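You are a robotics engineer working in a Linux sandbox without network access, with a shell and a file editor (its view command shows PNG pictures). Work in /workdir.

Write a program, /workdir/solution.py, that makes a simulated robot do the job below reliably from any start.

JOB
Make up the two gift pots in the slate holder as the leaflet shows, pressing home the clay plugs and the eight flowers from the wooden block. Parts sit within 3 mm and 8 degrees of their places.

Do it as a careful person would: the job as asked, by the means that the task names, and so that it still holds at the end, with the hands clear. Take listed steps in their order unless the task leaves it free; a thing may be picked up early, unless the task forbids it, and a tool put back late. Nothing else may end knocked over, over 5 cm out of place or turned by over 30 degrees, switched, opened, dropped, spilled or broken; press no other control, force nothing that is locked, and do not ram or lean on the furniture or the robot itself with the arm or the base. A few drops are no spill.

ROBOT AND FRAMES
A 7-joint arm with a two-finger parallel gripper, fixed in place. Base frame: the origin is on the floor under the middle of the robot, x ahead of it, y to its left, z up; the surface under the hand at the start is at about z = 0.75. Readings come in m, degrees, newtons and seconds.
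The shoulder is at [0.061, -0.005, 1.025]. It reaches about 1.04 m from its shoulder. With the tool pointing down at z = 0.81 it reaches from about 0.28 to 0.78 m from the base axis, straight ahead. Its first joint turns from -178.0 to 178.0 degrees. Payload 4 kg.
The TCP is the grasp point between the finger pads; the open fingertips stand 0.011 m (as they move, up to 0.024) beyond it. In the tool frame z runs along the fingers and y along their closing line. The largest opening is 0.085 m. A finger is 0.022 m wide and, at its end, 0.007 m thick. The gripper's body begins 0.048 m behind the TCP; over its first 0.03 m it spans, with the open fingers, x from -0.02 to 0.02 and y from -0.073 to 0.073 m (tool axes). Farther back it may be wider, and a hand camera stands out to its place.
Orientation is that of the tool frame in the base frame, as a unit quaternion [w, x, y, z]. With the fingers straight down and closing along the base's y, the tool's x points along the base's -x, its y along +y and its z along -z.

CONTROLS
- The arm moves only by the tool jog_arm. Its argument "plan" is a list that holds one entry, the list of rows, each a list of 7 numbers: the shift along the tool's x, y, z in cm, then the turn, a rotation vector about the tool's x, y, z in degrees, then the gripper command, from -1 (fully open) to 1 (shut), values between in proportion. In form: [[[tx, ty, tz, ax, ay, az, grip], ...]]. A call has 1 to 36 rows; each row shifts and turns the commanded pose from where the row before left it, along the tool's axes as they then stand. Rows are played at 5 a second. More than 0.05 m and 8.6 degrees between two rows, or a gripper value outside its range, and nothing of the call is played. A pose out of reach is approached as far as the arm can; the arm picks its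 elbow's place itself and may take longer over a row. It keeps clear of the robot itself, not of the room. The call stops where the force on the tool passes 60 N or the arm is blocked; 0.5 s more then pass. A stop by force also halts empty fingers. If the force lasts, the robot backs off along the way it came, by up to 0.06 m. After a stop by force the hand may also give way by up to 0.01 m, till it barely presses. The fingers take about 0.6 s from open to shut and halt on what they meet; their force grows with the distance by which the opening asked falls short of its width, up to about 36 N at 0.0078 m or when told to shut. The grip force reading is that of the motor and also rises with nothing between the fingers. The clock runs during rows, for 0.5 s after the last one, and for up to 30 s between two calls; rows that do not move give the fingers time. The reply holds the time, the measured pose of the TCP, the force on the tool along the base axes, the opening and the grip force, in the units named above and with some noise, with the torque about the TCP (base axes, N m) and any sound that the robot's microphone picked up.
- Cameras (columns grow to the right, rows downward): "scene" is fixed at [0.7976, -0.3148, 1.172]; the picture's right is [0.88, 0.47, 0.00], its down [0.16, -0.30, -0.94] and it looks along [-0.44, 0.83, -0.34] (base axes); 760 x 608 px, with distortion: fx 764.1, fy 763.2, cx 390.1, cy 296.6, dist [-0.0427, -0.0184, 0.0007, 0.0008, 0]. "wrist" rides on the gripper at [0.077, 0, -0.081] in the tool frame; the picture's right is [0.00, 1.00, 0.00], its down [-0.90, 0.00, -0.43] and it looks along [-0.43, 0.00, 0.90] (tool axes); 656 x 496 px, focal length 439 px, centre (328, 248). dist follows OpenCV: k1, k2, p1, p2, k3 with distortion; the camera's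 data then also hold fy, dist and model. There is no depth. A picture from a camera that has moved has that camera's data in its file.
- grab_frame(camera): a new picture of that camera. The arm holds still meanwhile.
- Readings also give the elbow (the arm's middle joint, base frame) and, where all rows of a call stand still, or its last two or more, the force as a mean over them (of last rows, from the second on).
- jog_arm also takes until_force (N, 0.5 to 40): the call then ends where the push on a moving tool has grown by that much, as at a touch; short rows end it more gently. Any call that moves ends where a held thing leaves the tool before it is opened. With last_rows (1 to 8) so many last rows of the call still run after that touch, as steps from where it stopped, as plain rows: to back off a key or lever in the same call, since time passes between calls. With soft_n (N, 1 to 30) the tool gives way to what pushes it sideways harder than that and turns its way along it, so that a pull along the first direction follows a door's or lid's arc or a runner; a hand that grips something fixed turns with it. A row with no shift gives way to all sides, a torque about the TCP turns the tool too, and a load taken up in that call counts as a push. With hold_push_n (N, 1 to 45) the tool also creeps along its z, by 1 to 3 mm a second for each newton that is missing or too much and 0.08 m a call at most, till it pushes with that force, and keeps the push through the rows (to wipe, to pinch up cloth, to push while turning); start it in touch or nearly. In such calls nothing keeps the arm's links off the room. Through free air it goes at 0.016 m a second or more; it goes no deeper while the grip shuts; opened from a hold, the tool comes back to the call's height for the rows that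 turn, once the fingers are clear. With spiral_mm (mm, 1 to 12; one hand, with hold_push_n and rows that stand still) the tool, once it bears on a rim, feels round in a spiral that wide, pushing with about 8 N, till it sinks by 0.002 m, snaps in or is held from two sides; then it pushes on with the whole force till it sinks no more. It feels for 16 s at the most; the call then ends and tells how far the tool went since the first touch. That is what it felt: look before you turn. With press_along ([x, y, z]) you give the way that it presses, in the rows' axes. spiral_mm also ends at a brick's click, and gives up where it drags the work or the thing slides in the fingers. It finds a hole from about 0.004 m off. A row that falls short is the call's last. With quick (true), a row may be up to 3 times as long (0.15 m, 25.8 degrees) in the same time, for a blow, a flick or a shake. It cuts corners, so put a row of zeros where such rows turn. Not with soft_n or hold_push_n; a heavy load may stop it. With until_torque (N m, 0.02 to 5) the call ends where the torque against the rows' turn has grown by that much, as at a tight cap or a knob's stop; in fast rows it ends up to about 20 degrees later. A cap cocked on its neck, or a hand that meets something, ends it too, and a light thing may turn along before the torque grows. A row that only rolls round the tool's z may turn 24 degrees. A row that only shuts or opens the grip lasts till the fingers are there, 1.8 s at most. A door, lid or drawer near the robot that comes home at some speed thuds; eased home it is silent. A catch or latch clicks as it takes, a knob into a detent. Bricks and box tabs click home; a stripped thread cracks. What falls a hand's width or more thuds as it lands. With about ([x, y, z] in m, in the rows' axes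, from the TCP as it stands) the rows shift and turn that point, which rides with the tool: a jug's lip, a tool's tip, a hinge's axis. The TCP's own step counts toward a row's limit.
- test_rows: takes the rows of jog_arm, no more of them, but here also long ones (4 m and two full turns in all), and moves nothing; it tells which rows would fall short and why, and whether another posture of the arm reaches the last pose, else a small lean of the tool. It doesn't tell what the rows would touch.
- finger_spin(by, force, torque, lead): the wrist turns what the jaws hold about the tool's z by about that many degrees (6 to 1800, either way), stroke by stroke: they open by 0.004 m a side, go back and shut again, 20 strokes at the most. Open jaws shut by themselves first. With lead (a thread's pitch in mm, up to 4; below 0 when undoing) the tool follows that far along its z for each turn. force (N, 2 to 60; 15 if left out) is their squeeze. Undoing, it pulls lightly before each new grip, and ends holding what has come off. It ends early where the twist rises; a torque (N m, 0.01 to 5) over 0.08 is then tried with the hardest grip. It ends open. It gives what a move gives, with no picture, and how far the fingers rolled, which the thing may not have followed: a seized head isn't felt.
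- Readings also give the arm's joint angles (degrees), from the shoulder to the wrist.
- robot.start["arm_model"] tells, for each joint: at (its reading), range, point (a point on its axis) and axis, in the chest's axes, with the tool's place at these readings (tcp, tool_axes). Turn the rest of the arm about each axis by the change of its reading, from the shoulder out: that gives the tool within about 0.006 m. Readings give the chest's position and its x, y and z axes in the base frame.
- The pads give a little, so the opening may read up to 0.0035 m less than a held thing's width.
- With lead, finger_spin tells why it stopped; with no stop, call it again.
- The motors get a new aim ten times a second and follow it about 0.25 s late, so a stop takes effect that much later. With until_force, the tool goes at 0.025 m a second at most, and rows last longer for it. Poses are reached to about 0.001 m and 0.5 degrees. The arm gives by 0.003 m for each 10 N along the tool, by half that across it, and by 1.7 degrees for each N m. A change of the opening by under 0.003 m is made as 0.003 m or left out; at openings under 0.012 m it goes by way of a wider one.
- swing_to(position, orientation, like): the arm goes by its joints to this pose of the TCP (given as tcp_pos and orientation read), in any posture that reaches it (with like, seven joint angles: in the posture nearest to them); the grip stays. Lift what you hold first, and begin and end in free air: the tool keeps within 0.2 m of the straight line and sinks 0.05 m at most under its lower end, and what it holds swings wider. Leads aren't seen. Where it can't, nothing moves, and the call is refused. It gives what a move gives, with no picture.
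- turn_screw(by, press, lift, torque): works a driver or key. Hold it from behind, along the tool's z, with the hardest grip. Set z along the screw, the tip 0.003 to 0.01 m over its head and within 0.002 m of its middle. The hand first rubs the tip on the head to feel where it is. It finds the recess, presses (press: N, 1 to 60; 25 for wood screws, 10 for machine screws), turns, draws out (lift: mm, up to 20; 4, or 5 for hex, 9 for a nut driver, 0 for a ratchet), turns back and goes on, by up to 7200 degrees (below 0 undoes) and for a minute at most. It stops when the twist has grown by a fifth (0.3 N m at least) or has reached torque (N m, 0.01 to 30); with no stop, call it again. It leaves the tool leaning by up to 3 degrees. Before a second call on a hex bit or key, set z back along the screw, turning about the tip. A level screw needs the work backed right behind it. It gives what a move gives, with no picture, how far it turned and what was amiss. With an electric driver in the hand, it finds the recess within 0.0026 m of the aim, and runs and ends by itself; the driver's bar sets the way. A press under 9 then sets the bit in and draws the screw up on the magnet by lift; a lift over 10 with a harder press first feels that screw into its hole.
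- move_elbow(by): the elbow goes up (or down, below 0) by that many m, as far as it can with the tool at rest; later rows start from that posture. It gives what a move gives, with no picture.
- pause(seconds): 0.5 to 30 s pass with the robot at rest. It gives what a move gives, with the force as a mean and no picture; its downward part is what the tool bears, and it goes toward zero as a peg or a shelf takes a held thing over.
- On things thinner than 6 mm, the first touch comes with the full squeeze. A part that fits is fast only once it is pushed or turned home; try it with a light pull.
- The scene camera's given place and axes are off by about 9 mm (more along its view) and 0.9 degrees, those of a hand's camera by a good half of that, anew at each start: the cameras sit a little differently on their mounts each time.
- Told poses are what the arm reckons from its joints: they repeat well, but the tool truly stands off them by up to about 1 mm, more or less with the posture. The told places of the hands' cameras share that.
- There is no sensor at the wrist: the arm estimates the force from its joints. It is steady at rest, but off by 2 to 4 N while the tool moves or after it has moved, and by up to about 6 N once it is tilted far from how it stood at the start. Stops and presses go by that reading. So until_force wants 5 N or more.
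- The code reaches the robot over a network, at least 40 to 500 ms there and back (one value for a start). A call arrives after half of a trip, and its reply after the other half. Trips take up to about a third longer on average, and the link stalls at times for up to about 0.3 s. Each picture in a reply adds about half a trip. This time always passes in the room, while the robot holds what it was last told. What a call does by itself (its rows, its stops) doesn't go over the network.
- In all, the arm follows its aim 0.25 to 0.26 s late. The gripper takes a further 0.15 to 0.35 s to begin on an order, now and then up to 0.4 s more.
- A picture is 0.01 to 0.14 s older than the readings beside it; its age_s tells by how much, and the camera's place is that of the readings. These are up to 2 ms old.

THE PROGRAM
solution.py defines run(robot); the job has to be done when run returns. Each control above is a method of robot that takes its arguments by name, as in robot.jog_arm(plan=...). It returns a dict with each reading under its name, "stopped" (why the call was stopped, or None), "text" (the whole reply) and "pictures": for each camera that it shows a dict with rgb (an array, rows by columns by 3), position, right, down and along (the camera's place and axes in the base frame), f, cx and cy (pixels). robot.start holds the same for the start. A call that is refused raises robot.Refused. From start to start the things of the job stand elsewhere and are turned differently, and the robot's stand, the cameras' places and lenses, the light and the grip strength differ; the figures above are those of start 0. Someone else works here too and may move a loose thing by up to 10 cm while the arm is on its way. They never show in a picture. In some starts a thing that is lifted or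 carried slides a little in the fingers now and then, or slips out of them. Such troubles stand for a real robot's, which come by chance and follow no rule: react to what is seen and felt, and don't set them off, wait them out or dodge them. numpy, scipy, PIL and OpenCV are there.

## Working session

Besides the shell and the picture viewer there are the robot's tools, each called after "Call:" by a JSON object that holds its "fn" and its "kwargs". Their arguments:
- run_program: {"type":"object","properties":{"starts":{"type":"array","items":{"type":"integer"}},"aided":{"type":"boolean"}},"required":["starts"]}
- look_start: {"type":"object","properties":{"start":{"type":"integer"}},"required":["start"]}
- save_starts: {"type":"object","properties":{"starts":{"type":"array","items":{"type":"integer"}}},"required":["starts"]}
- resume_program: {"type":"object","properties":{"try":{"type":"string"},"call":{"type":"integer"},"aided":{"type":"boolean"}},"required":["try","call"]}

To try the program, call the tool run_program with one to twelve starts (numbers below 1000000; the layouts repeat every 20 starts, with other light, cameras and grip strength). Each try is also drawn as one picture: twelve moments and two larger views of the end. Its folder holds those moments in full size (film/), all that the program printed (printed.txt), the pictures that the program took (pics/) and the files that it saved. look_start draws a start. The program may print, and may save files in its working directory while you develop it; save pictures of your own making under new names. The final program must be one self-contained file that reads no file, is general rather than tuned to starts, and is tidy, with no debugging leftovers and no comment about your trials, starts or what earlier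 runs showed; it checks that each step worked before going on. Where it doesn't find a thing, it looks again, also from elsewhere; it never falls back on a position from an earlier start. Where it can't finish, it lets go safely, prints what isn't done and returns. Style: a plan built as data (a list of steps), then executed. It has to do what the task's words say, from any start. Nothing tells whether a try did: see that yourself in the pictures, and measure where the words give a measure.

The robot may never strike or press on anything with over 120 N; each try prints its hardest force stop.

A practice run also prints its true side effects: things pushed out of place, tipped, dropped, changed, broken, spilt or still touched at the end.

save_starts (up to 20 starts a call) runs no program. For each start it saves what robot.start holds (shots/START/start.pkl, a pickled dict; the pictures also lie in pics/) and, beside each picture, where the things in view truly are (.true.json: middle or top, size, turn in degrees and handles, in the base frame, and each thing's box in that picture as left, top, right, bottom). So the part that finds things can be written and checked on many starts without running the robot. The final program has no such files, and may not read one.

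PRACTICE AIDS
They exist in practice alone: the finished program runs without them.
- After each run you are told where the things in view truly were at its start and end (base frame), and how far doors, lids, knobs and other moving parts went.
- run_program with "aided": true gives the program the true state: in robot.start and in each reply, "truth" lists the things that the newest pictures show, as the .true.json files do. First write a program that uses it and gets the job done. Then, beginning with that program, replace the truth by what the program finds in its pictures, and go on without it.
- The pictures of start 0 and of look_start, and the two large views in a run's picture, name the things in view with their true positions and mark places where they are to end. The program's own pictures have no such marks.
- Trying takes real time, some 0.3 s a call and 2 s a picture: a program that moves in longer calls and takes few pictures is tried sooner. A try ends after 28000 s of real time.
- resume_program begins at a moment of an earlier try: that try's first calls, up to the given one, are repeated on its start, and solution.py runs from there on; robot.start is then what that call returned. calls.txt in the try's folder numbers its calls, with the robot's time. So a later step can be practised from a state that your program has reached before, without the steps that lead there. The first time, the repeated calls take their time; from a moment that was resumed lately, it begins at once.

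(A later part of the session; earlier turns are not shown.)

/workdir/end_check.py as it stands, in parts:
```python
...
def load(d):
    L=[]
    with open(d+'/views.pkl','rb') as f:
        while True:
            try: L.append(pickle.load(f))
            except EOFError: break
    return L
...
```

```bash
cd /workdir && cat src/b_vision.py src/d_bench.py
```

```text
# ---------------------------------------------------------------- pictures

TOLD_MOUNT = pose([0.077, 0, -0.081], turn("y", -25.59) @ turn("z", 90))  # the wrist camera in the tool frame
STANDING = (0.004, 0.004, 0.002, 0.003, 0.003, 0.1)  # how far a fit may move a pose: x, y, z, and turns about them
LOOSE = (0.004, 0.004, 0.003, 0.08, 0.08, 0.2)


def sample(image, uv):
    flat = np.asarray(uv, np.float32).reshape(-1, 2)
    padded = np.zeros((len(flat) // 1024 * 1024 + 1024, 2), np.float32)
    padded[:len(flat)] = np.clip(flat, -9, 9999)
    values = cv2.remap(image, padded.reshape(-1, 1024, 2), None, cv2.INTER_LINEAR)
    return values.reshape(len(padded), -1)[:len(flat)].reshape(np.shape(uv)[:-1] + image.shape[2:])


class View:
    """A picture of the wrist camera, taken with the TCP at this place and the camera on this mount."""

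    def __init__(self, picture, tcp, mount):
        axes = np.column_stack([picture[k] for k in ("right", "down", "along")])
        self.tool = pose(tcp, axes @ TOLD_MOUNT[:3, :3].T)
        self.camera = self.tool @ mount
        self.f, self.centre = picture["f"], np.array([picture["cx"], picture["cy"]]) - 0.5
        self.rgb = np.float32(picture["rgb"])
        self.smooth = cv2.GaussianBlur(self.rgb, (0, 0), 1.0)
        self.tone = cv2.GaussianBlur(np.sqrt(self.rgb), (0, 0), 0.7)
        self.clear = np.pad(np.ones(np.array(self.rgb.shape[:2]) - 8, np.uint8), 4)
        self.grains = {}

    def without(self, hulls):
        """The same view, taking no notice of the pixels that each set of points encloses."""
        view = copy.copy(self)
        view.clear, view.grains = self.clear.copy(), {}
        for points in hulls:
            if apply(inverse(self.camera), points)[:, 2].min() > 0.005:
                cv2.fillConvexPoly(view.clear, cv2.convexHull(self.project(points).astype(np.int32)), 0)
        return view

    def project(self, points):
        q = (points - self.camera[:3, 3]) @ self.camera[:3, :3]
        return q[..., :2] / np.maximum(q[..., 2:], 1e-3) * self.f + self.centre

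    def ray(self, uv):
        return self.camera[:3, :3] @ unit(np.r_[uv - self.centre, self.f])

    def shows(self, uv):
        return sample(self.clear, uv) > 0

    def eye(self, T):
        return apply(inverse(T), self.camera[:3, 3])

    def trace(self, edges, T):
        """Edge points of a shape at pose T: their places, their pixels and their normals in the picture."""
        P = apply(T, edges[:, :3])
        uv = self.project(P)
        t = unit(self.project(P + 1e-4 * edges[:, 3:] @ T[:3, :3].T) - uv)
        return P, uv, np.c_[t[:, 1], -t[:, 0]]

    def grain(self, blur):
        """For each pixel the direction of its edge (as a doubled angle), and whether the pixel counts."""
        if blur not in self.grains:
            gx, gy = (cv2.Sobel(self.tone, -1, *d, scale=1 / 8) for d in ((1, 0), (0, 1)))
            xx, yy, xy = (gx * gx).sum(axis=2), (gy * gy).sum(axis=2), (gx * gy).sum(axis=2)
            field = cv2.GaussianBlur(np.dstack([xx - yy, 2 * xy]) / (xx + yy + 0.03)[..., None], (0, 0), blur)
            self.grains[blur] = np.dstack([field * self.clear[..., None], self.clear])
        return self.grains[blur]

    def roughness(self):
        light = cv2.GaussianBlur(self.tone.sum(axis=2), (0, 0), 1.2)
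        slope = np.hypot(cv2.Sobel(light, -1, 1, 0), cv2.Sobel(light, -1, 0, 1)) / (light + 1)
        return cv2.GaussianBlur(np.minimum(slope, 0.1), (0, 0), 4)

    def nearest_edges(self, uv, normals, reach):
        """How many pixels along each normal the next edge lies, and whether there is one."""
        s = np.arange(-reach - 1, reach + 1.01, 0.5)
        cuts = uv[:, None] + s[:, None] * normals[:, None]
        along = normals[:, None, ::-1] * [-1, 1]
        tones = sum(sample(self.tone, cuts + k * along) for k in (-1.5, 0, 1.5)) / 3
        g = norm(tones[:, 2:] - tones[:, :-2], axis=2)
        a, b, c, s = g[:, :-2], g[:, 1:-1], g[:, 2:], s[2:-2]
        merit = np.where((b >= a) & (b >= c) & (b > 0.12), np.minimum(b, 1) * np.exp(-(s / reach) ** 2), 0)
        best = np.arange(len(uv)), merit.argmax(axis=1)
        offset = s[best[1]] + 0.25 * (a - c)[best] / np.minimum((a - 2 * b + c)[best], -1e-6)
        return offset, (merit[best] > 0) & self.shows(uv)


def scores(shape, T, shifts, views, blur, coarse=False, least=0.6):
    """How well the pictures' edges follow the shape's (1 at best), for each shift of pose T.

    The score falls off if less than the share least of the shape is in sight.
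    """
    total, count, whole = 0, 0, 0
    for view in views:
        P, uv, n = view.trace(shape.outline(view.eye(T))[::2] if coarse else shape.edges(view.eye(T)), T)
        weight = 1 / np.exp(-cdist(uv, uv, "sqeuclidean") / 16).sum(axis=1)
        axes = view.camera[:3, :3]
        q = np.float32((P - view.camera[:3, 3]) @ axes) + np.float32(shifts @ axes)[:, None]
        seen = sample(view.grain(blur), q[..., :2] * (view.f / q[..., 2:]) + np.float32(view.centre))
        total += seen[..., 0] @ (weight * (n[:, 0] ** 2 - n[:, 1] ** 2)) + seen[..., 1] @ (weight * 2 * n[:, 0] * n[:, 1])
        count += seen[..., 2] @ weight
        whole = max(whole, weight.sum())
    return total / np.maximum(count, least * whole)


def best_near(shape, T, shifts, spins, views, blur, axis=UP, coarse=False):
    """The best scoring pose among the shifts of T and its spins about the shape's middle."""
    tries = [turned(T, middle(shape, T), turn(axis, spin)) for spin in spins]
    s = np.array([scores(shape, S, shifts, views, blur, coarse) for S in tries])
    i, j = np.unravel_index(s.argmax(), s.shape)
    return pose(shifts[j]) @ tries[i], s.max()


def fit(shape, T, views, slack, reaches=(5, 4, 3, 2, 2), least=0.6):
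    """Draw the shape's edges onto those of the pictures. Gives the pose and its score."""
    slack, moved = np.array(slack), np.zeros(6)
    for reach in reaches:
        J, r = [], []
        for view in views:
            P, uv, n = view.trace(shape.edges(view.eye(T)), T)
            offset, found = view.nearest_edges(uv, n, reach)
            slope = np.stack([((view.project(P + 1e-4 * e) - uv) * n).sum(axis=1) * 1e4 for e in np.eye(3)], axis=1)
            J.append(np.c_[slope, np.cross(P - T[:3, 3], slope)][found] * slack)
            r.append(offset[found])
        J, r, step = np.vstack(J), np.concatenate(r), np.zeros(6)
        for _ in range(8):
            w = 1 / (1 + ((r - J @ step) / max(0.5, reach / 4)) ** 2)
            step = np.linalg.solve(J.T * w @ J + 4 * np.eye(6), J.T @ (w * r) - 4 * moved)
        moved += step
        shift, spin = np.split(step * slack, 2)
        T = pose(T[:3, 3] + shift, Rotation.from_rotvec(spin).as_matrix() @ T[:3, :3])
    return T, scores(shape, T, np.zeros((1, 3)), views, 0.5, least=least)[0]


def true_mount(picture):
    """Where the camera really sits on the hand, from how it sees the open fingers; and the fit's score."""
    view, T = View(picture, (0, 0, 0), TOLD_MOUNT), np.eye(4)
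    view.camera = TOLD_MOUNT
    for half, step, blur in ((0.02, 0.001, 3), (0.001, 0.00025, 1)):
        T, _ = best_near(PADS, T, grid(*[span(half, step)] * 3), [0], [view], blur)
    T, score = fit(PADS, T, [view], [0.01] * 6, (5, 4, 3, 2, 2, 1.5))
    return inverse(T) @ TOLD_MOUNT, score


def lettering(view, holder):
    """How brightly a line of text stands out on the side of the holder that faces its -y."""
    face = apply(holder, grid(span(0.018, 0.001), [-0.042], np.arange(1, 30) / 1000)).reshape(-1, 29, 3)
    light = np.log(sample(view.rgb, view.project(face)).mean(axis=2) + 4)
    return np.median(light[:, 10:20].max(axis=1) - np.maximum(light[:, :10].min(axis=1), light[:, 20:].min(axis=1)))


def stem_tip(view, head, tip):
    """The pixel where a stem ends that is expected to run from head to tip, or None if no stem shows.

    The stem is a thin line that is greener than what lies on both sides of it.
    """
    log = np.log(cv2.GaussianBlur(view.rgb, (0, 0), 0.8) + 4)
    green = log @ np.float32([-0.1, 0.8, -1])
    head, tip = view.project(np.array([head, tip]))
    along = unit(tip - head)
    across, steps = along[::-1] * [-1, 1], np.arange(25, 320)
    offsets = grid(span(8, 2), span(0.3, 0.008))
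    tracks = head + steps[:, None] * along + (offsets[:, :1] + offsets[:, 1:] * steps)[..., None] * across
    ridge = np.mean([sample(green, tracks + k * across) for k in (-1, 0, 1)], axis=0)
    ridge -= np.maximum(*[sample(green, tracks + k * across) for k in (-8, 8)])
    level = 0.15
    for _ in range(2):
        sums = np.cumsum(np.clip(ridge, 0, 4 * level) - level, axis=1)
        gain = sums - np.minimum.accumulate(sums[:, :50], axis=1)[:, np.minimum(np.arange(len(steps)), 49)]
        track, end = np.unravel_index(gain.argmax(), gain.shape)
        level = max(0.05, np.median(ridge[track, max(0, end - 15):end + 1]) / 2)
    debug("tip", tip, tracks[track, end] - tip, "gain", gain.max(), "level", level)  #DBG
    return tracks[track, end] if gain.max() > 10 * level else None


# ---------------------------------------------------------------- what lies where

SURE = 0.55  # the score from which a fit is believed


class Bench:
    """What is known of the things on the table, and how to find them in pictures."""

    def __init__(self):
        self.board, self.grey = None, None
        self.poses = {}  # the holder, the block, pots, plugs, and flowers that have fallen
        self.seated = {}  # pot or plug: side of the holder
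        self.rack = {}  # hole of the block: flower
        self.planted = {}  # (plug, hole): flower

    def shape_of(self, part):
        if part is HOLDER:
            return holder_shape(self.seated.values())
        return POTTED if part.shape is PLUG and part in self.seated else part.shape

    def seat(self, part, side):
        """Where the foot of a pot or plug belongs."""
        return apply(self.poses[HOLDER], SOCKETS[side] + (PLUG_SEAT * UP if part.shape is PLUG else 0))

    def skew(self, plug):
        """By how many degrees a seated plug misses having a hole to the front."""
        return wrap(yaw_of(self.poses[plug]) - yaw_of(self.poses[HOLDER]), 120)

    def in_rack(self, hole):
        block = self.poses[BLOCK]
        return at_height(block, BOARD_TOP if block[2, 3] > BOARD_TOP - BOARD.height / 2 else TABLE_TOP) @ pose(RACK[hole])

    def in_plug(self, plug, hole):
        return pose(apply(self.poses[plug], HOLES[hole]) - PLANTED_DEPTH * UP)

    def standing_flowers(self, without=None):
        return ([(flower, self.in_rack(hole)) for hole, flower in self.rack.items() if hole != without] +
                [(flower, self.in_plug(*place)) for place, flower in self.planted.items() if place != without])

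    def has_lost(self, flower):
        return [kind for kind, _ in self.standing_flowers()].count(flower) < FLOWERS[flower]

    def past_flowers(self, view):
        return view.without([apply(T, hull) for flower, T in self.standing_flowers() for hull in flower.shape.hulls])

    def bodies(self, without=None):
        """Points on each thing."""
        things = [(part, T) for part, T in self.poses.items() if part is not without]
        return [apply(T, part.shape.body) for part, T in things + self.standing_flowers(without)]

    def obstacles(self, without=None):
        """The things, and a funnel round the board beyond which the leaflet and other things stand."""
        x, y, _ = BOARD.size / 2
        behind = [(s, y + 0.02 + h / 2, h) for s, h in grid(span(0.46, 0.02), np.arange(0, 0.28, 0.02))]
        beside = [(side * (x + 0.08 + h / 2), s, h) for side, s, h in grid((1, -1), span(y, 0.02), np.arange(0, 0.15, 0.02))]
        return np.vstack(self.bodies(without) + [apply(self.board, behind + beside)])

    def highest_between(self, a, b):
        points = np.vstack(self.bodies() + [[[*a[:2], BOARD_TOP + PLUG.height]]])
        near = cdist(points[:, :2], np.linspace(a[:2], b[:2], 20)).min(axis=1) < 0.14
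        return points[near, 2].max()

    def spots(self, part):
        """A grid over the board and the table round it, each point at the height at which the part would rest there."""
        points = apply(self.board, grid(span(0.49, 0.005), span(0.24, 0.005), [0]))
        bases = [] if isinstance(part.shape, Slab) else [base for base in (HOLDER, BLOCK) if base in self.poses]
        for slab, T in [(BOARD, self.board)] + [(base.shape, self.poses[base]) for base in bases]:
            over = (np.abs(apply(inverse(T), points)) < slab.size / 2 + 0.003)[:, :2].all(axis=1)
            points[over, 2] = T[2, 3] + slab.height
        if HOLDER in bases and isinstance(part.shape, Lathe):
            points = np.vstack([points] + [self.seat(part, side) for side in SOCKETS])
        return points

    def hue_at(self, points, view):
        """The colours that the view shows at these points, in the terms of a part's colour."""
        log = np.log((sample(view.smooth, view.project(points)) + 4) / (self.grey + 4))
        return np.stack([log.mean(axis=-1), log[..., 0] - log[..., 1], log[..., 2] - log[..., 1]], axis=-1)

    def coloured(self, points, colour, views):
        """For each point the share of the views in which it has this colour."""
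        shown = np.array([view.shows(view.project(points)) for view in views])
        leeway = [colour[3]] + 2 * [0.22 + 0.25 * np.hypot(*colour[1:3])]
        match = np.array([norm((self.hue_at(points, view) - colour[:3]) / leeway, axis=-1) < 1 for view in views])
        return (shown & match).sum(axis=0) / np.maximum(shown.sum(axis=0), 1)

    def has_colour(self, part, T, views):
        """The share of the part at pose T that has its colour. A lying flower must show its stem, too."""
        if part not in FLOWERS:
            return self.coloured(apply(T, part.shape.height * 0.8 * UP) + disc(0.012, 0.006), part.colour, views).mean()
        head = self.coloured(middle(part.shape, T) + disc(0.004, 0.002), part.colour, views).mean()
        stem = self.coloured(apply(T, line([0, 0, 0], (part.waist - 0.015) * UP, 12)[:, :3]), STEM_COLOUR, views).mean()
        return head if tilt_of(T) < 20 else min(head, stem)

    def stem_strays(self, flower, T, view):
        """Whether the stem of a held flower, thought to be at pose T, shows to one side of that."""
        leans, stem = span(14, 1), line(0.003 * UP, (flower.waist - 0.022) * UP, 20)[:, :3]
        points = np.array([apply(turned(T, middle(flower.shape, T), turn(view.tool[:3, 0], lean)), stem) for lean in leans])
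        mismatch = norm((self.hue_at(points, view) - STEM_COLOUR[:3]) / [1, 0.15, 0.4], axis=-1)
        likeness = np.exp(-mismatch ** 2).mean(axis=1)
        debug("strays", likeness[abs(leans) >= 3].max() - likeness[abs(leans) <= 1].max(), leans[likeness.argmax()], likeness.max())  #DBG
        return likeness[abs(leans) >= 3].max() > likeness[abs(leans) <= 1].max() + 0.1

    def leaning(self, place, view):
        """The pose of a flower that stands loose in its hole, from where its head shows."""
        flower, T = self.planted[place], self.in_plug(*place)
        view = view.without([apply(S, kind.shape.hulls[0]) for kind, S in self.standing_flowers(place) if kind is flower])
        head, radius = middle(flower.shape, T), flower.shape.radius
        heads, points = head + disc(0.008, 0.0005), head + disc(0.008 + radius, 0.001)
        colour = np.median(self.hue_at(head + disc(0.004, 0.001), view), axis=0)
        likeness = np.exp(-norm((self.hue_at(points, view) - colour) / [0.7, 0.3, 0.4], axis=1) ** 2)
        fits = (cdist(heads, points) < radius) @ ((likeness - 0.3) * view.shows(view.project(points)))
        debug("leaning", (heads[fits.argmax()] - head) * 1000)  #DBG
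        return turned(T, T[:3, 3], aligning(UP, heads[fits.argmax()] - T[:3, 3]))

    def find_board(self, views):
        """The board is the plain rectangle. Its y axis is set to point away from the robot."""
        axis, kernel = span(0.7, 0.005), span(0.45, 0.005)
        centre = np.mean([view.camera[:3, 3] for view in views], axis=0) * [1, 1, 0]
        points = centre + grid(axis, axis, [BOARD_TOP])
        rough = np.min([np.where(v.shows(v.project(points)), sample(v.roughness(), v.project(points)), 1) for v in views], axis=0)
        plain = np.float32(rough < np.sort(rough)[int(BOARD.size[:2].prod() / 2 / 0.005 ** 2)]).reshape(len(axis), -1)
        guesses = []
        for yaw in range(0, 180, 3):
            beyond = (np.abs(grid(kernel, kernel, [0]) @ turn("z", yaw)) - BOARD.size / 2)[:, :2].max(axis=1)
            weights = np.float32(beyond < -0.005) - 2 * (np.abs(beyond - 0.01) < 0.015)
            share = cv2.filter2D(plain, -1, weights.reshape(len(kernel), -1))
            guesses.append((at_height(pose(points[share.argmax()], turn("z", yaw)), TABLE_TOP), share.max()))
        guesses = [best_near(BOARD, T, disc(0.06, 0.004), span(2, 1), views, 2)[0] for T, _ in best(guesses, 4)]
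        (T, score), = best([fit(BOARD, T, views, STANDING) for T in guesses], 1)
        debug("board", T[:3, 3], yaw_of(T), score)  #DBG
        if score < 0.3:
            return False
        away = T[:3, 1] @ (T[:3, 3] - SHOULDER) > 0
        self.board = pose([*T[:2, 3], TABLE_TOP], turn("z", yaw_of(T) + (0 if away else 180)))
        top = apply(self.board, grid(span(0.33, 0.01), span(0.15, 0.01), [BOARD.height]))
        self.grey = np.median(np.vstack([sample(v.rgb, v.project(top))[v.shows(v.project(top))] for v in views]), axis=0)
        return True

    def refit_board(self, view):
        self.board = at_height(fit(BOARD, self.board, [view], STANDING, (8, 6, 4, 3, 2))[0], TABLE_TOP)

    def board_edges(self):
        """Points along the foot of the board's edges, each with the direction that leads away from the board."""
        half, edges = BOARD.size / 2, []
        for i, side in ((0, 1), (0, -1), (1, 1), (1, -1)):
            out, along = side * self.board[:3, i], self.board[:3, 1 - i]
            edges += [(self.board[:3, 3] + half[i] * out + s * along, out) for s in span(half[1 - i] - 0.04, 0.03)]
        return edges

    def find(self, part, views):
        """Search the whole bench for a part, standing or lying."""
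        shape, spots, views = self.shape_of(part), self.spots(part), [self.past_flowers(view) for view in views]
        rests = [] if part in FLOWERS else [(np.eye(4), range(0, 180, 5) if isinstance(shape, Slab) else [0])]
        rests += [(shape.resting(part.lies_at), range(0, 360, 3 if part in FLOWERS else 12))] if part.lies_at else []
        fits = []
        for rest, spins in rests:
            likely = spots[self.coloured(spots + middle(shape, rest), part.colour, views) > 0.5]
            tiles, guesses = np.floor(likely[:, :2] / 0.1), []
            for tile in np.unique(tiles, axis=0):
                here = likely[(tiles == tile).all(axis=1)]
                centre = here.mean(axis=0)
                guesses.append(best_near(shape, pose(centre) @ rest, here - centre, spins, views, 2.5, coarse=True))
            fits += [self.closer(part, T, views, 0.006) for T, _ in best(guesses, 8)]
            if any(score > 0.7 for _, score in fits):
                break
        debug("find", part.name, [score for _, score in best(fits, 3)])  #DBG
        return bool(fits) and self.believe(part, *best(fits, 1)[0])

    def closer(self, part, T, views, reach):
        """The best pose of a part within reach of T, and its score."""
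        shape, upright = self.shape_of(part), tilt_of(T) < 20
        if reach:
            spins = [0] if upright and isinstance(shape, Lathe) else span(9, 3)
            T, _ = best_near(shape, T, disc(reach, reach / 6), spins, views, 2, coarse=True)
        T, score = fit(shape, T, views, STANDING if upright or part in FLOWERS else LOOSE, least=0.6 if reach else 0.3)
        if reach and upright and part.shape is PLUG:
            T, _ = best_near(shape, T, disc(0, 1), span(60, 5), views, 1)
            T, score = fit(shape, T, views, STANDING)
        return T, score * (part is HOLDER or part is BLOCK or part in self.seated or self.has_colour(part, T, views) > 0.5)

    def believe(self, part, T, score):
        """Note a part's pose if its score allows. What sits in the holder moves with it."""
        if score < SURE:
            return False
        if part in (HOLDER, BLOCK) and part in self.poses:
            if abs(wrap(yaw_of(T) - yaw_of(self.poses[part]))) > 90:
                T = T @ pose(rotation=turn("z", 180))
            for other in self.seated if part is HOLDER else ():
                self.poses[other] = T @ inverse(self.poses[HOLDER]) @ self.poses[other]
        self.poses[part] = T
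        return True

    def confirm(self, part, view, reach=0.012):
        """Is the part still about where it was? If so its pose is brought up to date."""
        view = self.past_flowers(view)
        T, score = self.closer(part, self.poses[part], [view], 0)
        moved, better = self.closer(part, self.poses[part], [view], reach)
        debug("  direct", score, "searched", better)  #DBG
        if better > score + 0.04:
            T, score = moved, better
        debug_fit(self, part, T, score, view)  #DBG
        return self.believe(part, T, score)

    def is_unmoved(self, part, view):
        T, score = self.closer(part, self.poses[part], [self.past_flowers(view)], 0)
        debug("unmoved", part.name, score, (T - self.poses[part])[:3, 3] * 1000)  #DBG
        return score > 0.66 and alike(T, self.poses[part], 0.003)

    def turn_to_holes(self, plug, view):
        """See how a plug that is full of flowers is turned, by the holes that show past their heads."""
        view = view.without([apply(T, flower.shape.hulls[0]) for flower, T in self.standing_flowers()])
        self.poses[plug], _ = best_near(MOUTHS, self.poses[plug], disc(0, 1), span(30, 0.5), [view], 1)

    def read_rack(self, view):
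        """Note which flower stands in which hole of the block."""
        self.rack = {}
        for hole in range(len(RACK)):
            (flower, share), = best([(f, self.has_colour(f, self.in_rack(hole), [view])) for f in FLOWERS], 1)
            if share > 0.6:
                self.rack[hole] = flower
        debug("rack", [f.name[:3] for f in self.rack.values()])  #DBG


def best(scored, n):
    return sorted(scored, key=lambda pair: -pair[1])[:n]
```

```bash
cd /workdir && ls; ls tries 2>/dev/null | tail -30; cat util.py
```

```text
build.py
collect.py
drift.py
e.py
edit.py
end_check.py
exp.py
final_check.py
h.py
hook_bias.py
hook_drop.py
lib.py
mkexp.py
old
pics
runs
shots
slides.py
solution.py
src
start0
t_bias.py
t_board.py
t_col.py
t_conf.py
t_drag.py
t_end.py
t_find.py
t_hand.py
t_hold.py
t_label.py
t_lean.py
t_lean2.py
t_lean3.py
t_lie.py
t_lief.py
t_ly.py
t_mask.py
t_mount.py
t_rack.py
t_rack2.py
t_slide.py
t_slide2.py
t_slide3.py
t_tip.py
t_told.py
t_yaw.py
t_yaw2.py
t_yaw3.py
t_yaw4.py
t_yaw5.py
t_z.py
util.py
v
import cv2, numpy as np
def sheet(ims, path, cols=3, scale=1.0):
    ims=[cv2.resize(i,None,fx=scale,fy=scale,interpolation=cv2.INTER_AREA if scale<1 else cv2.INTER_CUBIC) for i in ims]
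    h=max(i.shape[0] for i in ims); w=max(i.shape[1] for i in ims)
    rows=(len(ims)+cols-1)//cols
    out=np.zeros((rows*h,cols*w,3),np.uint8)
    for k,i in enumerate(ims):
        if i.ndim==2: i=np.dstack([i]*3)
        out[k//cols*h:k//cols*h+i.shape[0],k%cols*w:k%cols*w+i.shape[1]]=i
    cv2.imwrite(path,out[:,:,::-1])
import glob, json
def pics(run, cam='wrist'):
    out=[]
    for f in sorted(glob.glob(f'runs/{run}/pics/*_{cam}.png')):
        p=json.load(open(f[:-4]+'.json')); p={k:(np.array(v) if isinstance(v,list) else v) for k,v in p.items()}
        p['rgb']=cv2.imread(f)[:,:,::-1].copy(); p['n']=int(f.split('/')[-1].split('_')[0]); out.append(p)
    return out
def truth(start):
    T={}
    for c in ['scene','wrist']:
        for t in json.load(open(f'shots/{start%20}/pics/000_{c}.true.json'))['things']: T.setdefault(t['name'],{})[tuple(t['centre'])]=t
    return {k:list(v.values()) for k,v in T.items()}
import pickle
def log(run):
    return pickle.load(open(f'runs/{run}/log.pkl','rb'))
def things(L):
    T={}
    for l in L:
        for t in l[2]: T.setdefault(t['name'],{})[tuple(t['centre'])]=t
    return {k:list(v.values()) for k,v in T.items()}
def views(run):
    """dict: my call number -> (picture, mount, width, truth)"""
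    L=[]
    with open(f'runs/{run}/views.pkl','rb') as f:
        while True:
            try: L.append(pickle.load(f))
            except EOFError: break
    files=sorted(glob.glob(f'runs/{run}/pics/*_wrist.png'), key=lambda f:int(f.split('/')[-1].split('_')[0]))[1:]
    class D(dict):
        def __getitem__(s,k):
            f,l=dict.__getitem__(s,k)
            p=json.load(open(f[:-4]+'.json')); p={k:(np.array(v) if isinstance(v,list) else v) for k,v in p.items()}
            p['rgb']=cv2.imread(f)[:,:,::-1].copy()
            T=np.eye(4); T[:3,3]=p['position']; T[:3,:3]=np.column_stack([p[k] for k in ('right','down','along')])
            c,s_=np.cos(np.radians(-25.59)),np.sin(np.radians(-25.59)); R=T[:3,:3]@(np.array([[c,0,s_],[0,1,0],[-s_,0,c]])@np.array([[0,-1,0],[1,0,0],[0,0,1]])).T
            p['tcp']=l[4] if len(l)>4 else p['position']-R@[0.0767,0,-0.0813]
            return (p,)+tuple(l[1:4])
    if len(files)!=len(L): print('count differs',len(files),len(L))
    return D({l[0]:(f,l) for f,l in zip(files,L)})
def crops(run, ns, path='v/a.png', box=(90,400,180,480), cols=4, scale=1.3):
    V=views(run); ims=[]
    for n in ns:
        im=V[n][0]['rgb'][box[0]:box[1],box[2]:box[3]].copy(); cv2.putText(im,str(n),(5,20),0,0.6,(255,0,0),2); ims.append(im)
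    sheet(ims,path,cols,scale)
def call_of(run):
    """picture number -> call number"""
    calls=[l.split() for l in open(f'runs/{run}/calls.txt') if 'grab_frame' in l]
    ns=sorted(int(f.split('/')[-1].split('_')[0]) for f in glob.glob(f'runs/{run}/pics/*_wrist.png'))[1:]
    return {n:(int(c[0]),float(c[1])) for n,c in zip(ns,calls)}
```

```bash
cd /workdir && ls runs | tail -20; ls runs/045*140*; sed -n 1,75p runs/045*140*/calls.txt | cut -c1-200
```

```text
040_start129
041_start129
042_start129
043_start129
044_start122
044_start129
045_start130
045_start131
045_start132
045_start133
045_start134
045_start135
045_start136
045_start137
045_start138
045_start139
045_start140
045_start141
046_start116
046_start138
calls.txt
debug.txt
film
film.png
pics
printed.txt
solution.py
states.txt
views.pkl
1 2.3 s move_elbow
2 5.6 s jog_arm
3 14.3 s swing_to
4 16.5 s jog_arm
5 16.6 s grab_frame
6 18.3 s swing_to
7 20.5 s jog_arm
8 20.6 s grab_frame
9 24.1 s jog_arm
10 24.2 s grab_frame
11 60.8 s jog_arm
12 60.9 s grab_frame
13 67.6 s jog_arm
14 67.7 s grab_frame
15 71.5 s jog_arm
16 71.5 s grab_frame
17 74.5 s jog_arm
18 74.6 s grab_frame
19 76.0 s jog_arm
20 81.8 s jog_arm
21 81.9 s grab_frame
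22 83.2 s jog_arm
23 86.4 s jog_arm
24 87.6 s jog_arm
25 90.4 s jog_arm
26 91.8 s jog_arm
27 94.8 s jog_arm
28 94.9 s grab_frame
29 96.3 s jog_arm
30 100.5 s jog_arm
31 102.4 s jog_arm
32 104.2 s jog_arm
33 105.8 s jog_arm
34 108.6 s jog_arm
35 108.7 s grab_frame
36 110.0 s jog_arm
37 113.2 s jog_arm
38 115.8 s jog_arm
39 117.2 s jog_arm
40 122.8 s jog_arm
41 122.9 s grab_frame
42 124.3 s jog_arm
43 128.7 s jog_arm
44 130.3 s jog_arm
45 132.0 s jog_arm
46 133.6 s jog_arm
47 139.9 s jog_arm
48 139.9 s grab_frame
49 141.3 s jog_arm
50 144.6 s jog_arm
51 147.2 s jog_arm
52 148.6 s jog_arm
53 152.8 s jog_arm
54 152.9 s grab_frame
55 154.3 s jog_arm
56 158.0 s jog_arm
57 159.2 s jog_arm
58 160.8 s jog_arm
59 162.6 s jog_arm
60 162.6 s grab_frame
61 165.7 s move_elbow
62 167.2 s jog_arm
63 171.3 s jog_arm
64 171.4 s grab_frame
65 172.8 s jog_arm
66 176.0 s jog_arm
67 177.1 s jog_arm
68 179.7 s jog_arm
69 181.1 s jog_arm
70 186.1 s jog_arm
71 186.2 s grab_frame
72 187.6 s jog_arm
73 191.5 s jog_arm
74 192.7 s jog_arm
75 194.4 s jog_arm
```

```bash
cd /workdir && ls runs/046*; grep -E "jog|=====|SETBACK|choose" runs/045_start140/debug.txt | sed -n 1,110p | cut -c1-230
```

```text
runs/046_start116:
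calls.txt
debug.txt
film
film.png
pics
printed.txt
solution.py

runs/046_start138:
calls.txt
debug.txt
film
film.png
pics
printed.txt
solution.py
0   jog 0 [ 459.7   17.7 1118.9] F [0 0 0] w 85.3 g 0.1 J3 -85 J7 146
0 ===== look over the bench
1   jog 2 [ 459.6   17.7 1119.1] F [-0.5 -1.7 0.2] w 85.3 g 0 J3 -41.1 J7 168 out of reach, approached as far as the arm can: row 1
2   jog 6 [ 459.6   17.5 1159.6] F [0.1 -1.8 -2.4] w 85.3 g 0 J3 -41.2 J7 168
2 choose [0.4604 0.3239 1.2029] roll 6.03 lean 25 gap 1 cost 0.887
3   jog 14 [ 460.2  324.5 1203.2] F [1.5 -3.1 -0.2] w 85.3 g 0.1 J3 5.7 J7 9.7
4   jog 16 [ 460.9  323.  1203.3] F [0.2 -1.6 -0.7] w 85.3 g 0.1 J3 5.7 J7 9.8
5 choose [0.2805 0.4654 1.2029] roll -4.65 lean 25 gap 1 cost 0.0774
6   jog 18 [ 280.1  465.6 1202.4] F [0.6 -1.1 0] w 85.3 g 0.1 J3 -6.3 J7 -7.6
7   jog 20 [ 280.4  465.2 1203.6] F [-0.5 -1.6 -0.5] w 85.3 g 0.1 J3 -6.3 J7 -7.5
8 choose [0.0662 0.5148 1.2029] roll 0.692 lean 25 gap 1 cost 0.0311
9   jog 24 [  66.5  513.9 1201.5] F [1.4 -2.3 -0.4] w 85.3 g 0 J3 -19.5 J7 -2.4
10 ===== true up the camera
11   jog 61 [644.5 242.1 960.2] F [0 -1.9 -0.7] w 85.3 g 0 J3 16.8 J7 -83.8
13   jog 68 [646.  244.1 960.6] F [2.2 -2.7 -0.3] w 85.3 g 0 J3 -18.6 J7 83.5
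14 ===== count the flowers
14 choose [0.6324 0.2095 1.0529] roll 54.9 lean 25 gap 0.234 cost 0.45
15   jog 72 [ 632.4  209.5 1052.3] F [1.6 -2 -2.6] w 85.3 g 0.1 J3 -21 J7 62.8
16 ===== find the holder's front
16 choose [0.5073 0.1852 1.0511] roll 22.5 lean 25 gap 0.21 cost 0.274
17   jog 74 [ 507.5  185.1 1050.9] F [1.5 0.4 -0.8] w 85.3 g 0.1 J3 -16.2 J7 35.5
18 ===== white pot into the left socket
19   jog 76 [ 507.5  185.2 1050.9] F [1.6 0.4 -0.8] w 85.3 g 0 J3 -16.2 J7 35.5
19 choose [0.1119 0.6499 0.7837] roll 48.8 lean 16 gap 0.0164 cost 15.9
20   jog 82 [111.7 649.5 854.3] F [1.9 -2.4 -0.2] w 85.3 g 0.1 J3 -32.2 J7 43.3
22   jog 83 [120.3 636.5 835.5] F [1.3 -1.5 -0.3] w 85.3 g 0 J3 -31.9 J7 43.5
23   jog 86 [110.  644.8 786.4] F [1.2 -2.4 1.9] w 85.3 g 0.1 J3 -30.3 J7 42.5
24   jog 88 [110.1 645.7 786.4] F [1.4 -2.3 0.8] w 85.3 g 0 J3 -30.3 J7 42.5
25   jog 90 [110.1 645.7 786.7] F [1.5 -2.3 0.9] w 63.2 g 27.3 J3 -30.3 J7 42.5
26   jog 92 [110.4 646.3 806.4] F [-0.5 -2.5 -3.5] w 63.2 g 27.4 J3 -30.9 J7 42.6
26 choose [0.169  0.5452 0.7966] roll 25.2 lean 16.1 gap 0.0405 cost 0.811
27   jog 95 [169.  544.7 877. ] F [2.5 -2.6 -2.6] w 63.2 g 27.5 J3 -23.9 J7 19.2
29   jog 96 [168.6 546.2 862.2] F [0.8 -1.3 1.1] w 63.2 g 27.5 J3 -23.3 J7 18.8
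30   jog 100 [168.9 545.9 795.5] F [0.5 -1.6 5.5] w 63.2 g 27.8 J3 -20.2 J7 17.6
31   jog 102 [168.8 545.6 795.5] F [1.4 -0.1 -0.2] w 75.3 g 0 J3 -20.2 J7 17.6
32   jog 104 [169.2 544.9 861.8] F [1.1 -1.9 0.5] w 75.3 g 0 J3 -23.5 J7 18.7
33   jog 106 [169.1 544.9 861.8] F [1.1 -1.9 0.6] w 85.3 g 0 J3 -23.5 J7 18.7
33 choose [0.1683 0.5481 0.7959] roll 25.2 lean 8 gap 0.0412 cost 0.393
34   jog 109 [168.3 548.9 866.2] F [-0.2 -2.6 0.9] w 85.3 g 0.1 J3 -16.4 J7 13.8
36   jog 110 [166.  553.5 846. ] F [-0.6 -2.4 -1.1] w 85.3 g 0.1 J3 -16.5 J7 14.7
37   jog 113 [167.8 546.3 795.6] F [0.1 -0.3 0.6] w 85.3 g 0.1 J3 -15.7 J7 13
38   jog 116 [167.7 546.2 796.4] F [0.8 -1.2 2.6] w 63.2 g 27.3 J3 -15.7 J7 13
39   jog 117 [167.6 546.1 815.5] F [0.4 -0.8 -2.4] w 63.2 g 27.2 J3 -16 J7 13.4
39 choose [0.1702 0.5225 0.8073] roll -18.5 lean 64.3 gap 0.0307 cost 0.553
40   jog 123 [169.6 522.6 887.2] F [-0.8 1.4 -0.7] w 63.2 g 26.7 J3 18 J7 -11
42   jog 124 [170.3 522.7 872.7] F [2 -0.6 -0.1] w 63.2 g 27.3 J3 17.1 J7 -13.3
43   jog 129 [170.8 523.  807.8] F [0.1 0.2 0.8] w 63.2 g 26.8 J3 14.3 J7 -19.5 stopped in row 18: the force on the tool changed by as much as was asked; the commanded pose now lies on the row's line, as far along as the tool got
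44   jog 130 [170.8 523.  807.8] F [0.1 0.5 0.6] w 74.7 g 0 J3 14.3 J7 -19.5
45   jog 132 [170.3 522.7 878. ] F [0.4 3 -0.9] w 74.7 g 0.1 J3 16.3 J7 -12
46   jog 134 [170.3 522.7 877.9] F [0.5 3 -1] w 84.9 g 0 J3 16.3 J7 -12
46 choose [0.1739 0.5283 0.8117] roll -17.8 lean 0.000115 gap 0.0486 cost 0.0921
47   jog 140 [173.5 528.8 881.8] F [1.5 -1.5 -0.8] w 84.9 g 0.1 J3 -76.3 J7 121
49   jog 141 [173.5 526.9 860.4] F [0.3 -2.5 1.5] w 84.9 g 0 J3 -74.9 J7 119
50   jog 145 [173.5 527.4 810.5] F [-0.2 -3.4 0] w 84.9 g 0 J3 -72.1 J7 118
51   jog 147 [173.6 527.4 810.9] F [0.4 -2.7 0.7] w 62.9 g 26.8 J3 -72.2 J7 118
52   jog 149 [173.3 527.2 830.6] F [1.8 -2.2 -1.5] w 62.9 g 27.3 J3 -73.2 J7 119
52 choose [0.502  0.4459 0.8232] roll -5.58 lean 0.12 gap 0.0213 cost 0.0881
53   jog 153 [502.2 444.1 902.3] F [0.1 -2.1 -0.5] w 62.9 g 27 J3 -73.8 J7 146
55   jog 154 [502.3 444.7 873.4] F [1 -1.6 -2.1] w 62.9 g 27.2 J3 -73 J7 144
56   jog 158 [502.5 445.5 821.1] F [1.7 -2.2 2.3] w 62.9 g 27.2 J3 -71.2 J7 143 stopped in row 15: the force on the tool changed by as much as was asked; the commanded pose now lies on the row's line, as far along as the tool got
57   jog 159 [501.9 444.9 821.1] F [1.4 -1.3 1] w 62.9 g 27.5 J3 -71 J7 142
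58   jog 161 [501.9 444.9 821.1] F [1.5 -1.3 0.7] w 74.7 g 0 J3 -71 J7 142
59   jog 163 [501.9 445.  890.7] F [0.5 -2.6 -2] w 74.7 g 0.1 J3 -72.9 J7 145
60 ===== blue pot into the right socket
61   jog 166 [501.9 445.7 891.6] F [1.6 -2 -0.1] w 74.7 g 0.1 J3 -9.8 J7 170 out of reach, approached as far as the arm can: row 1
62   jog 167 [502.1 445.3 891.5] F [1.2 -2.1 0] w 84.9 g 0 J3 -9.8 J7 170
62 choose [0.2556 0.6601 0.8092] roll 1.5 lean 12 gap 0.0537 cost 1.54
63   jog 171 [254.2 658.4 879.6] F [0 -1.1 -1.4] w 84.9 g 0.1 J3 -42.5 J7 161
65   jog 173 [251.2 646.  859.1] F [0.4 -1.5 0.1] w 84.9 g 0.1 J3 -41.9 J7 158
66   jog 176 [254.4 656.4 809.4] F [0.4 -2.1 0.6] w 84.9 g 0.1 J3 -40.8 J7 157
67   jog 177 [253.7 656.9 809.4] F [1.1 -1.7 0.3] w 84.9 g 0.1 J3 -40.8 J7 157
68   jog 180 [253.6 657.  809.9] F [0.8 -0.8 1.1] w 63.2 g 27.7 J3 -41 J7 157
69   jog 181 [253.  656.3 829.7] F [0.1 -0.6 -1.6] w 63.2 g 27.5 J3 -42.1 J7 157
69 choose [0.6053 0.4342 0.823 ] roll 0.554 lean 12.2 gap 0.0189 cost 0.00677
70   jog 186 [606.4 435.3 903.3] F [1.8 0.4 -1] w 63.2 g 28.3 J3 -42.1 J7 162
72   jog 188 [605.1 435.1 873.6] F [1.9 -0.7 -2.3] w 63.2 g 27.7 J3 -41.9 J7 160
73   jog 192 [605.2 435.5 819.8] F [0.5 -2.5 0.4] w 63.2 g 27.6 J3 -39.7 J7 158 stopped in row 15: the force on the tool changed by as much as was asked; the commanded pose now lies on the row's line, as far along as the tool got
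74   jog 193 [605.5 434.  819.9] F [-1 -1.2 -0.1] w 63.2 g 27.3 J3 -39.7 J7 158
75   jog 194 [605.4 434.1 819.9] F [-1 -1 -0.1] w 74.7 g 0 J3 -39.7 J7 158
76   jog 196 [605.6 433.9 889.6] F [0.8 -0.5 -0.5] w 74.7 g 0 J3 -42.9 J7 161
77 ===== green plug into the white pot
78   jog 198 [605.4 434.2 889.8] F [1 -0.7 -1.1] w 74.7 g 0 J3 -19 J7 171 out of reach, approached as far as the arm can: row 1
79   jog 199 [605.5 434.1 889.8] F [0.9 -0.7 -1.1] w 70.7 g 0 J3 -19.1 J7 171
79 choose [0.2898 0.4569 0.8205] roll -3.3 lean 0.000115 gap 0.0622 cost 0.0348
80   jog 203 [289.7 455.7 891.2] F [1.2 -1 2] w 70.7 g 0 J3 -48.1 J7 149
82   jog 205 [287.  454.1 874.3] F [0.1 0.6 0.3] w 70.7 g 0.1 J3 -47.5 J7 148
83   jog 208 [286.3 453.9 824.9] F [0.6 -1.1 1.7] w 70.7 g 0 J3 -44.4 J7 145
84   jog 210 [286.3 453.8 825.1] F [0.5 -0.9 1.5] w 48.7 g 28.1 J3 -44.4 J7 145
85   jog 212 [286.8 453.7 845.5] F [-0.8 -1.6 -1.9] w 48.7 g 27.4 J3 -45.9 J7 146
85 choose [0.502  0.4453 0.8444] roll 18.9 lean 0.152 gap 0.00257 cost 6.82
86   jog 215 [501.5 445.3 924.5] F [0.4 -1.6 0.6] w 48.7 g 27.4 J3 -60.7 J7 176
88   jog 217 [502.3 445.2 893.9] F [0.2 -1 -1.1] w 48.7 g 27.1 J3 -60.2 J7 174
89   jog 220 [502.1 445.3 844.3] F [0.4 -1.2 0.8] w 48.7 g 27.6 J3 -59.3 J7 172 stopped in row 15: the force on the tool changed by as much as was asked; the commanded pose now lies on the row's line, as far along as the tool got
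90   jog 222 [502.1 445.4 844.3] F [0.7 -0.1 0.5] w 48.7 g 27 J3 -59.3 J7 172
91   jog 223 [502.1 445.4 844.3] F [0.4 -0.3 0.5] w 61.1 g 0 J3 -59.3 J7 172
92   jog 225 [501.4 445.2 914.6] F [-0.7 -1.4 -1.1] w 61.1 g 0.1 J3 -61.6 J7 175
93 ===== press the green plug home
94   jog 226 [501.4 445.1 914.5] F [-0.6 -1.5 -1.2] w 61.1 g 0.1 J3 -61.5 J7 175 out of reach, approached as far as the arm can: row 1
95   jog 228 [501.4 445.1 914.5] F [-0.7 -1.4 -1.1] w 0 g 20.3 J3 -61.5 J7 175
95 choose [0.5013 0.4448 0.8549] roll 14.8 lean 0.000115 gap 0.0173 cost 0.0946
96   jog 230 [501.4 445.2 915.4] F [-0.1 -0.9 -1.8] w 0 g 19.5 J3 -61 J7 171
98   jog 232 [501.1 444.8 864.3] F [1 -1.3 0.6] w 0 g 19.5 J3 -60.1 J7 168
99   jog 234 [501.3 445.2 856.6] F [0.5 1.4 0.8] w 0 g 17.8 J3 -60 J7 168 stopped in row 4: the force on the tool changed by as much as was asked; the commanded pose now lies on the row's line, as far along as the tool got
100   jog 235 [501.4 445.3 856.5] F [0.4 1.3 3.4] w 0 g 18 J3 -60 J7 168
101   jog 236 [501.6 445.7 856.5] F [0.5 1 4.7] w 0 g 17.9 J3 -59.8 J7 168
102   jog 237 [501.6 445.  856.4] F [1.1 -1.1 6.9] w 0 g 20.4 J3 -60.2 J7 168
103   jog 238 [501.8 445.2 856.4] F [1.3 -0.4 7.8] w 0 g 17.9 J3 -60 J7 168
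104   jog 240 [501.8 445.3 856.3] F [1.1 -0.8 9.3] w 0 g 17.7 J3 -60 J7 168
105   jog 241 [501.5 445.3 856.3] F [0.3 -0.4 11] w 0 g 18.5 J3 -59.9 J7 168
106   jog 242 [501.8 445.2 856.2] F [0.7 -0.1 12.7] w 0 g 18.2 J3 -60 J7 168
```

```bash
cd /workdir && python3 -c "
import pickle,glob,numpy as np
np.set_printoptions(precision=4,suppress=True)
s=pickle.load(open('shots/0/start.pkl','rb'))
print(s.keys())
import pprint; pprint.pprint(s['arm_model'])
print(s['text'])
"
```

```text
dict_keys(['stopped', 'text', 't', 'tcp_pos', 'orientation', 'wrist_force', 'wrist_torque', 'gripper_width', 'gripper_force', 'joint angles', 'elbow', 'chest position', 'chest axes', 'pictures', 'arm_model'])
{'at': [7.57, 11.27, -30.17, 89.23, 5.71, 80.99, 141.82],
 'axis': [[0.0, 0.0, 1.0],
          [-0.1318, 0.9913, 0.0],
          [-0.1938, -0.0258, -0.9807],
          [-0.6025, 0.792, 0.0983],
          [-0.7768, -0.6102, 0.1558],
          [-0.6178, 0.7864, -0.0001],
          [-0.0007, -0.0004, 1.0]],
 'point': [[0.06, 0.0, -0.1284],
           [0.0607, -0.0053, 0.0],
           [0.1023, -0.0062, 0.2063],
           [0.1392, 0.0042, 0.4133],
           [0.2973, 0.1365, 0.3814],
           [0.3795, 0.2012, 0.3649],
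           [0.3795, 0.2015, 0.1975]],
 'range': [[-175.0, 175.0],
           [-126.0, 126.0],
           [-175.0, 175.0],
           [2.0, 145.0],
           [-175.0, 175.0],
           [-117.0, 117.0],
           [-175.0, 175.0]],
 'slides': [False, False, False, False, False, False, False],
 'tcp': [0.3796, 0.2015, 0.0554],
 'tool_axes': [[-1.0, 0.0005, -0.0007],
               [0.0005, 1.0, 0.0004],
               [0.0007, 0.0004, -1.0]]}
t: 0.0
tcp_pos: [0.3796, 0.2016, 1.0802]
orientation: [0.0, 0.0, 1.0, 0.0]
wrist_force: [0.0, 0.0, 0.0]
wrist_torque: [0.0, 0.0, 0.0]
gripper_width: 0.0851
gripper_force: 0.0
joint angles: [7.6, 11.3, -30.2, 89.2, 5.7, 81.0, 141.8]
elbow: [0.1389, 0.0039, 1.438]
chest position: [0.0, -0.0, 1.0247]
chest axes: [[1.0, 0.0, 0.0], [0.0, 1.0, 0.0], [0.0, 0.0, 1.0]]
```

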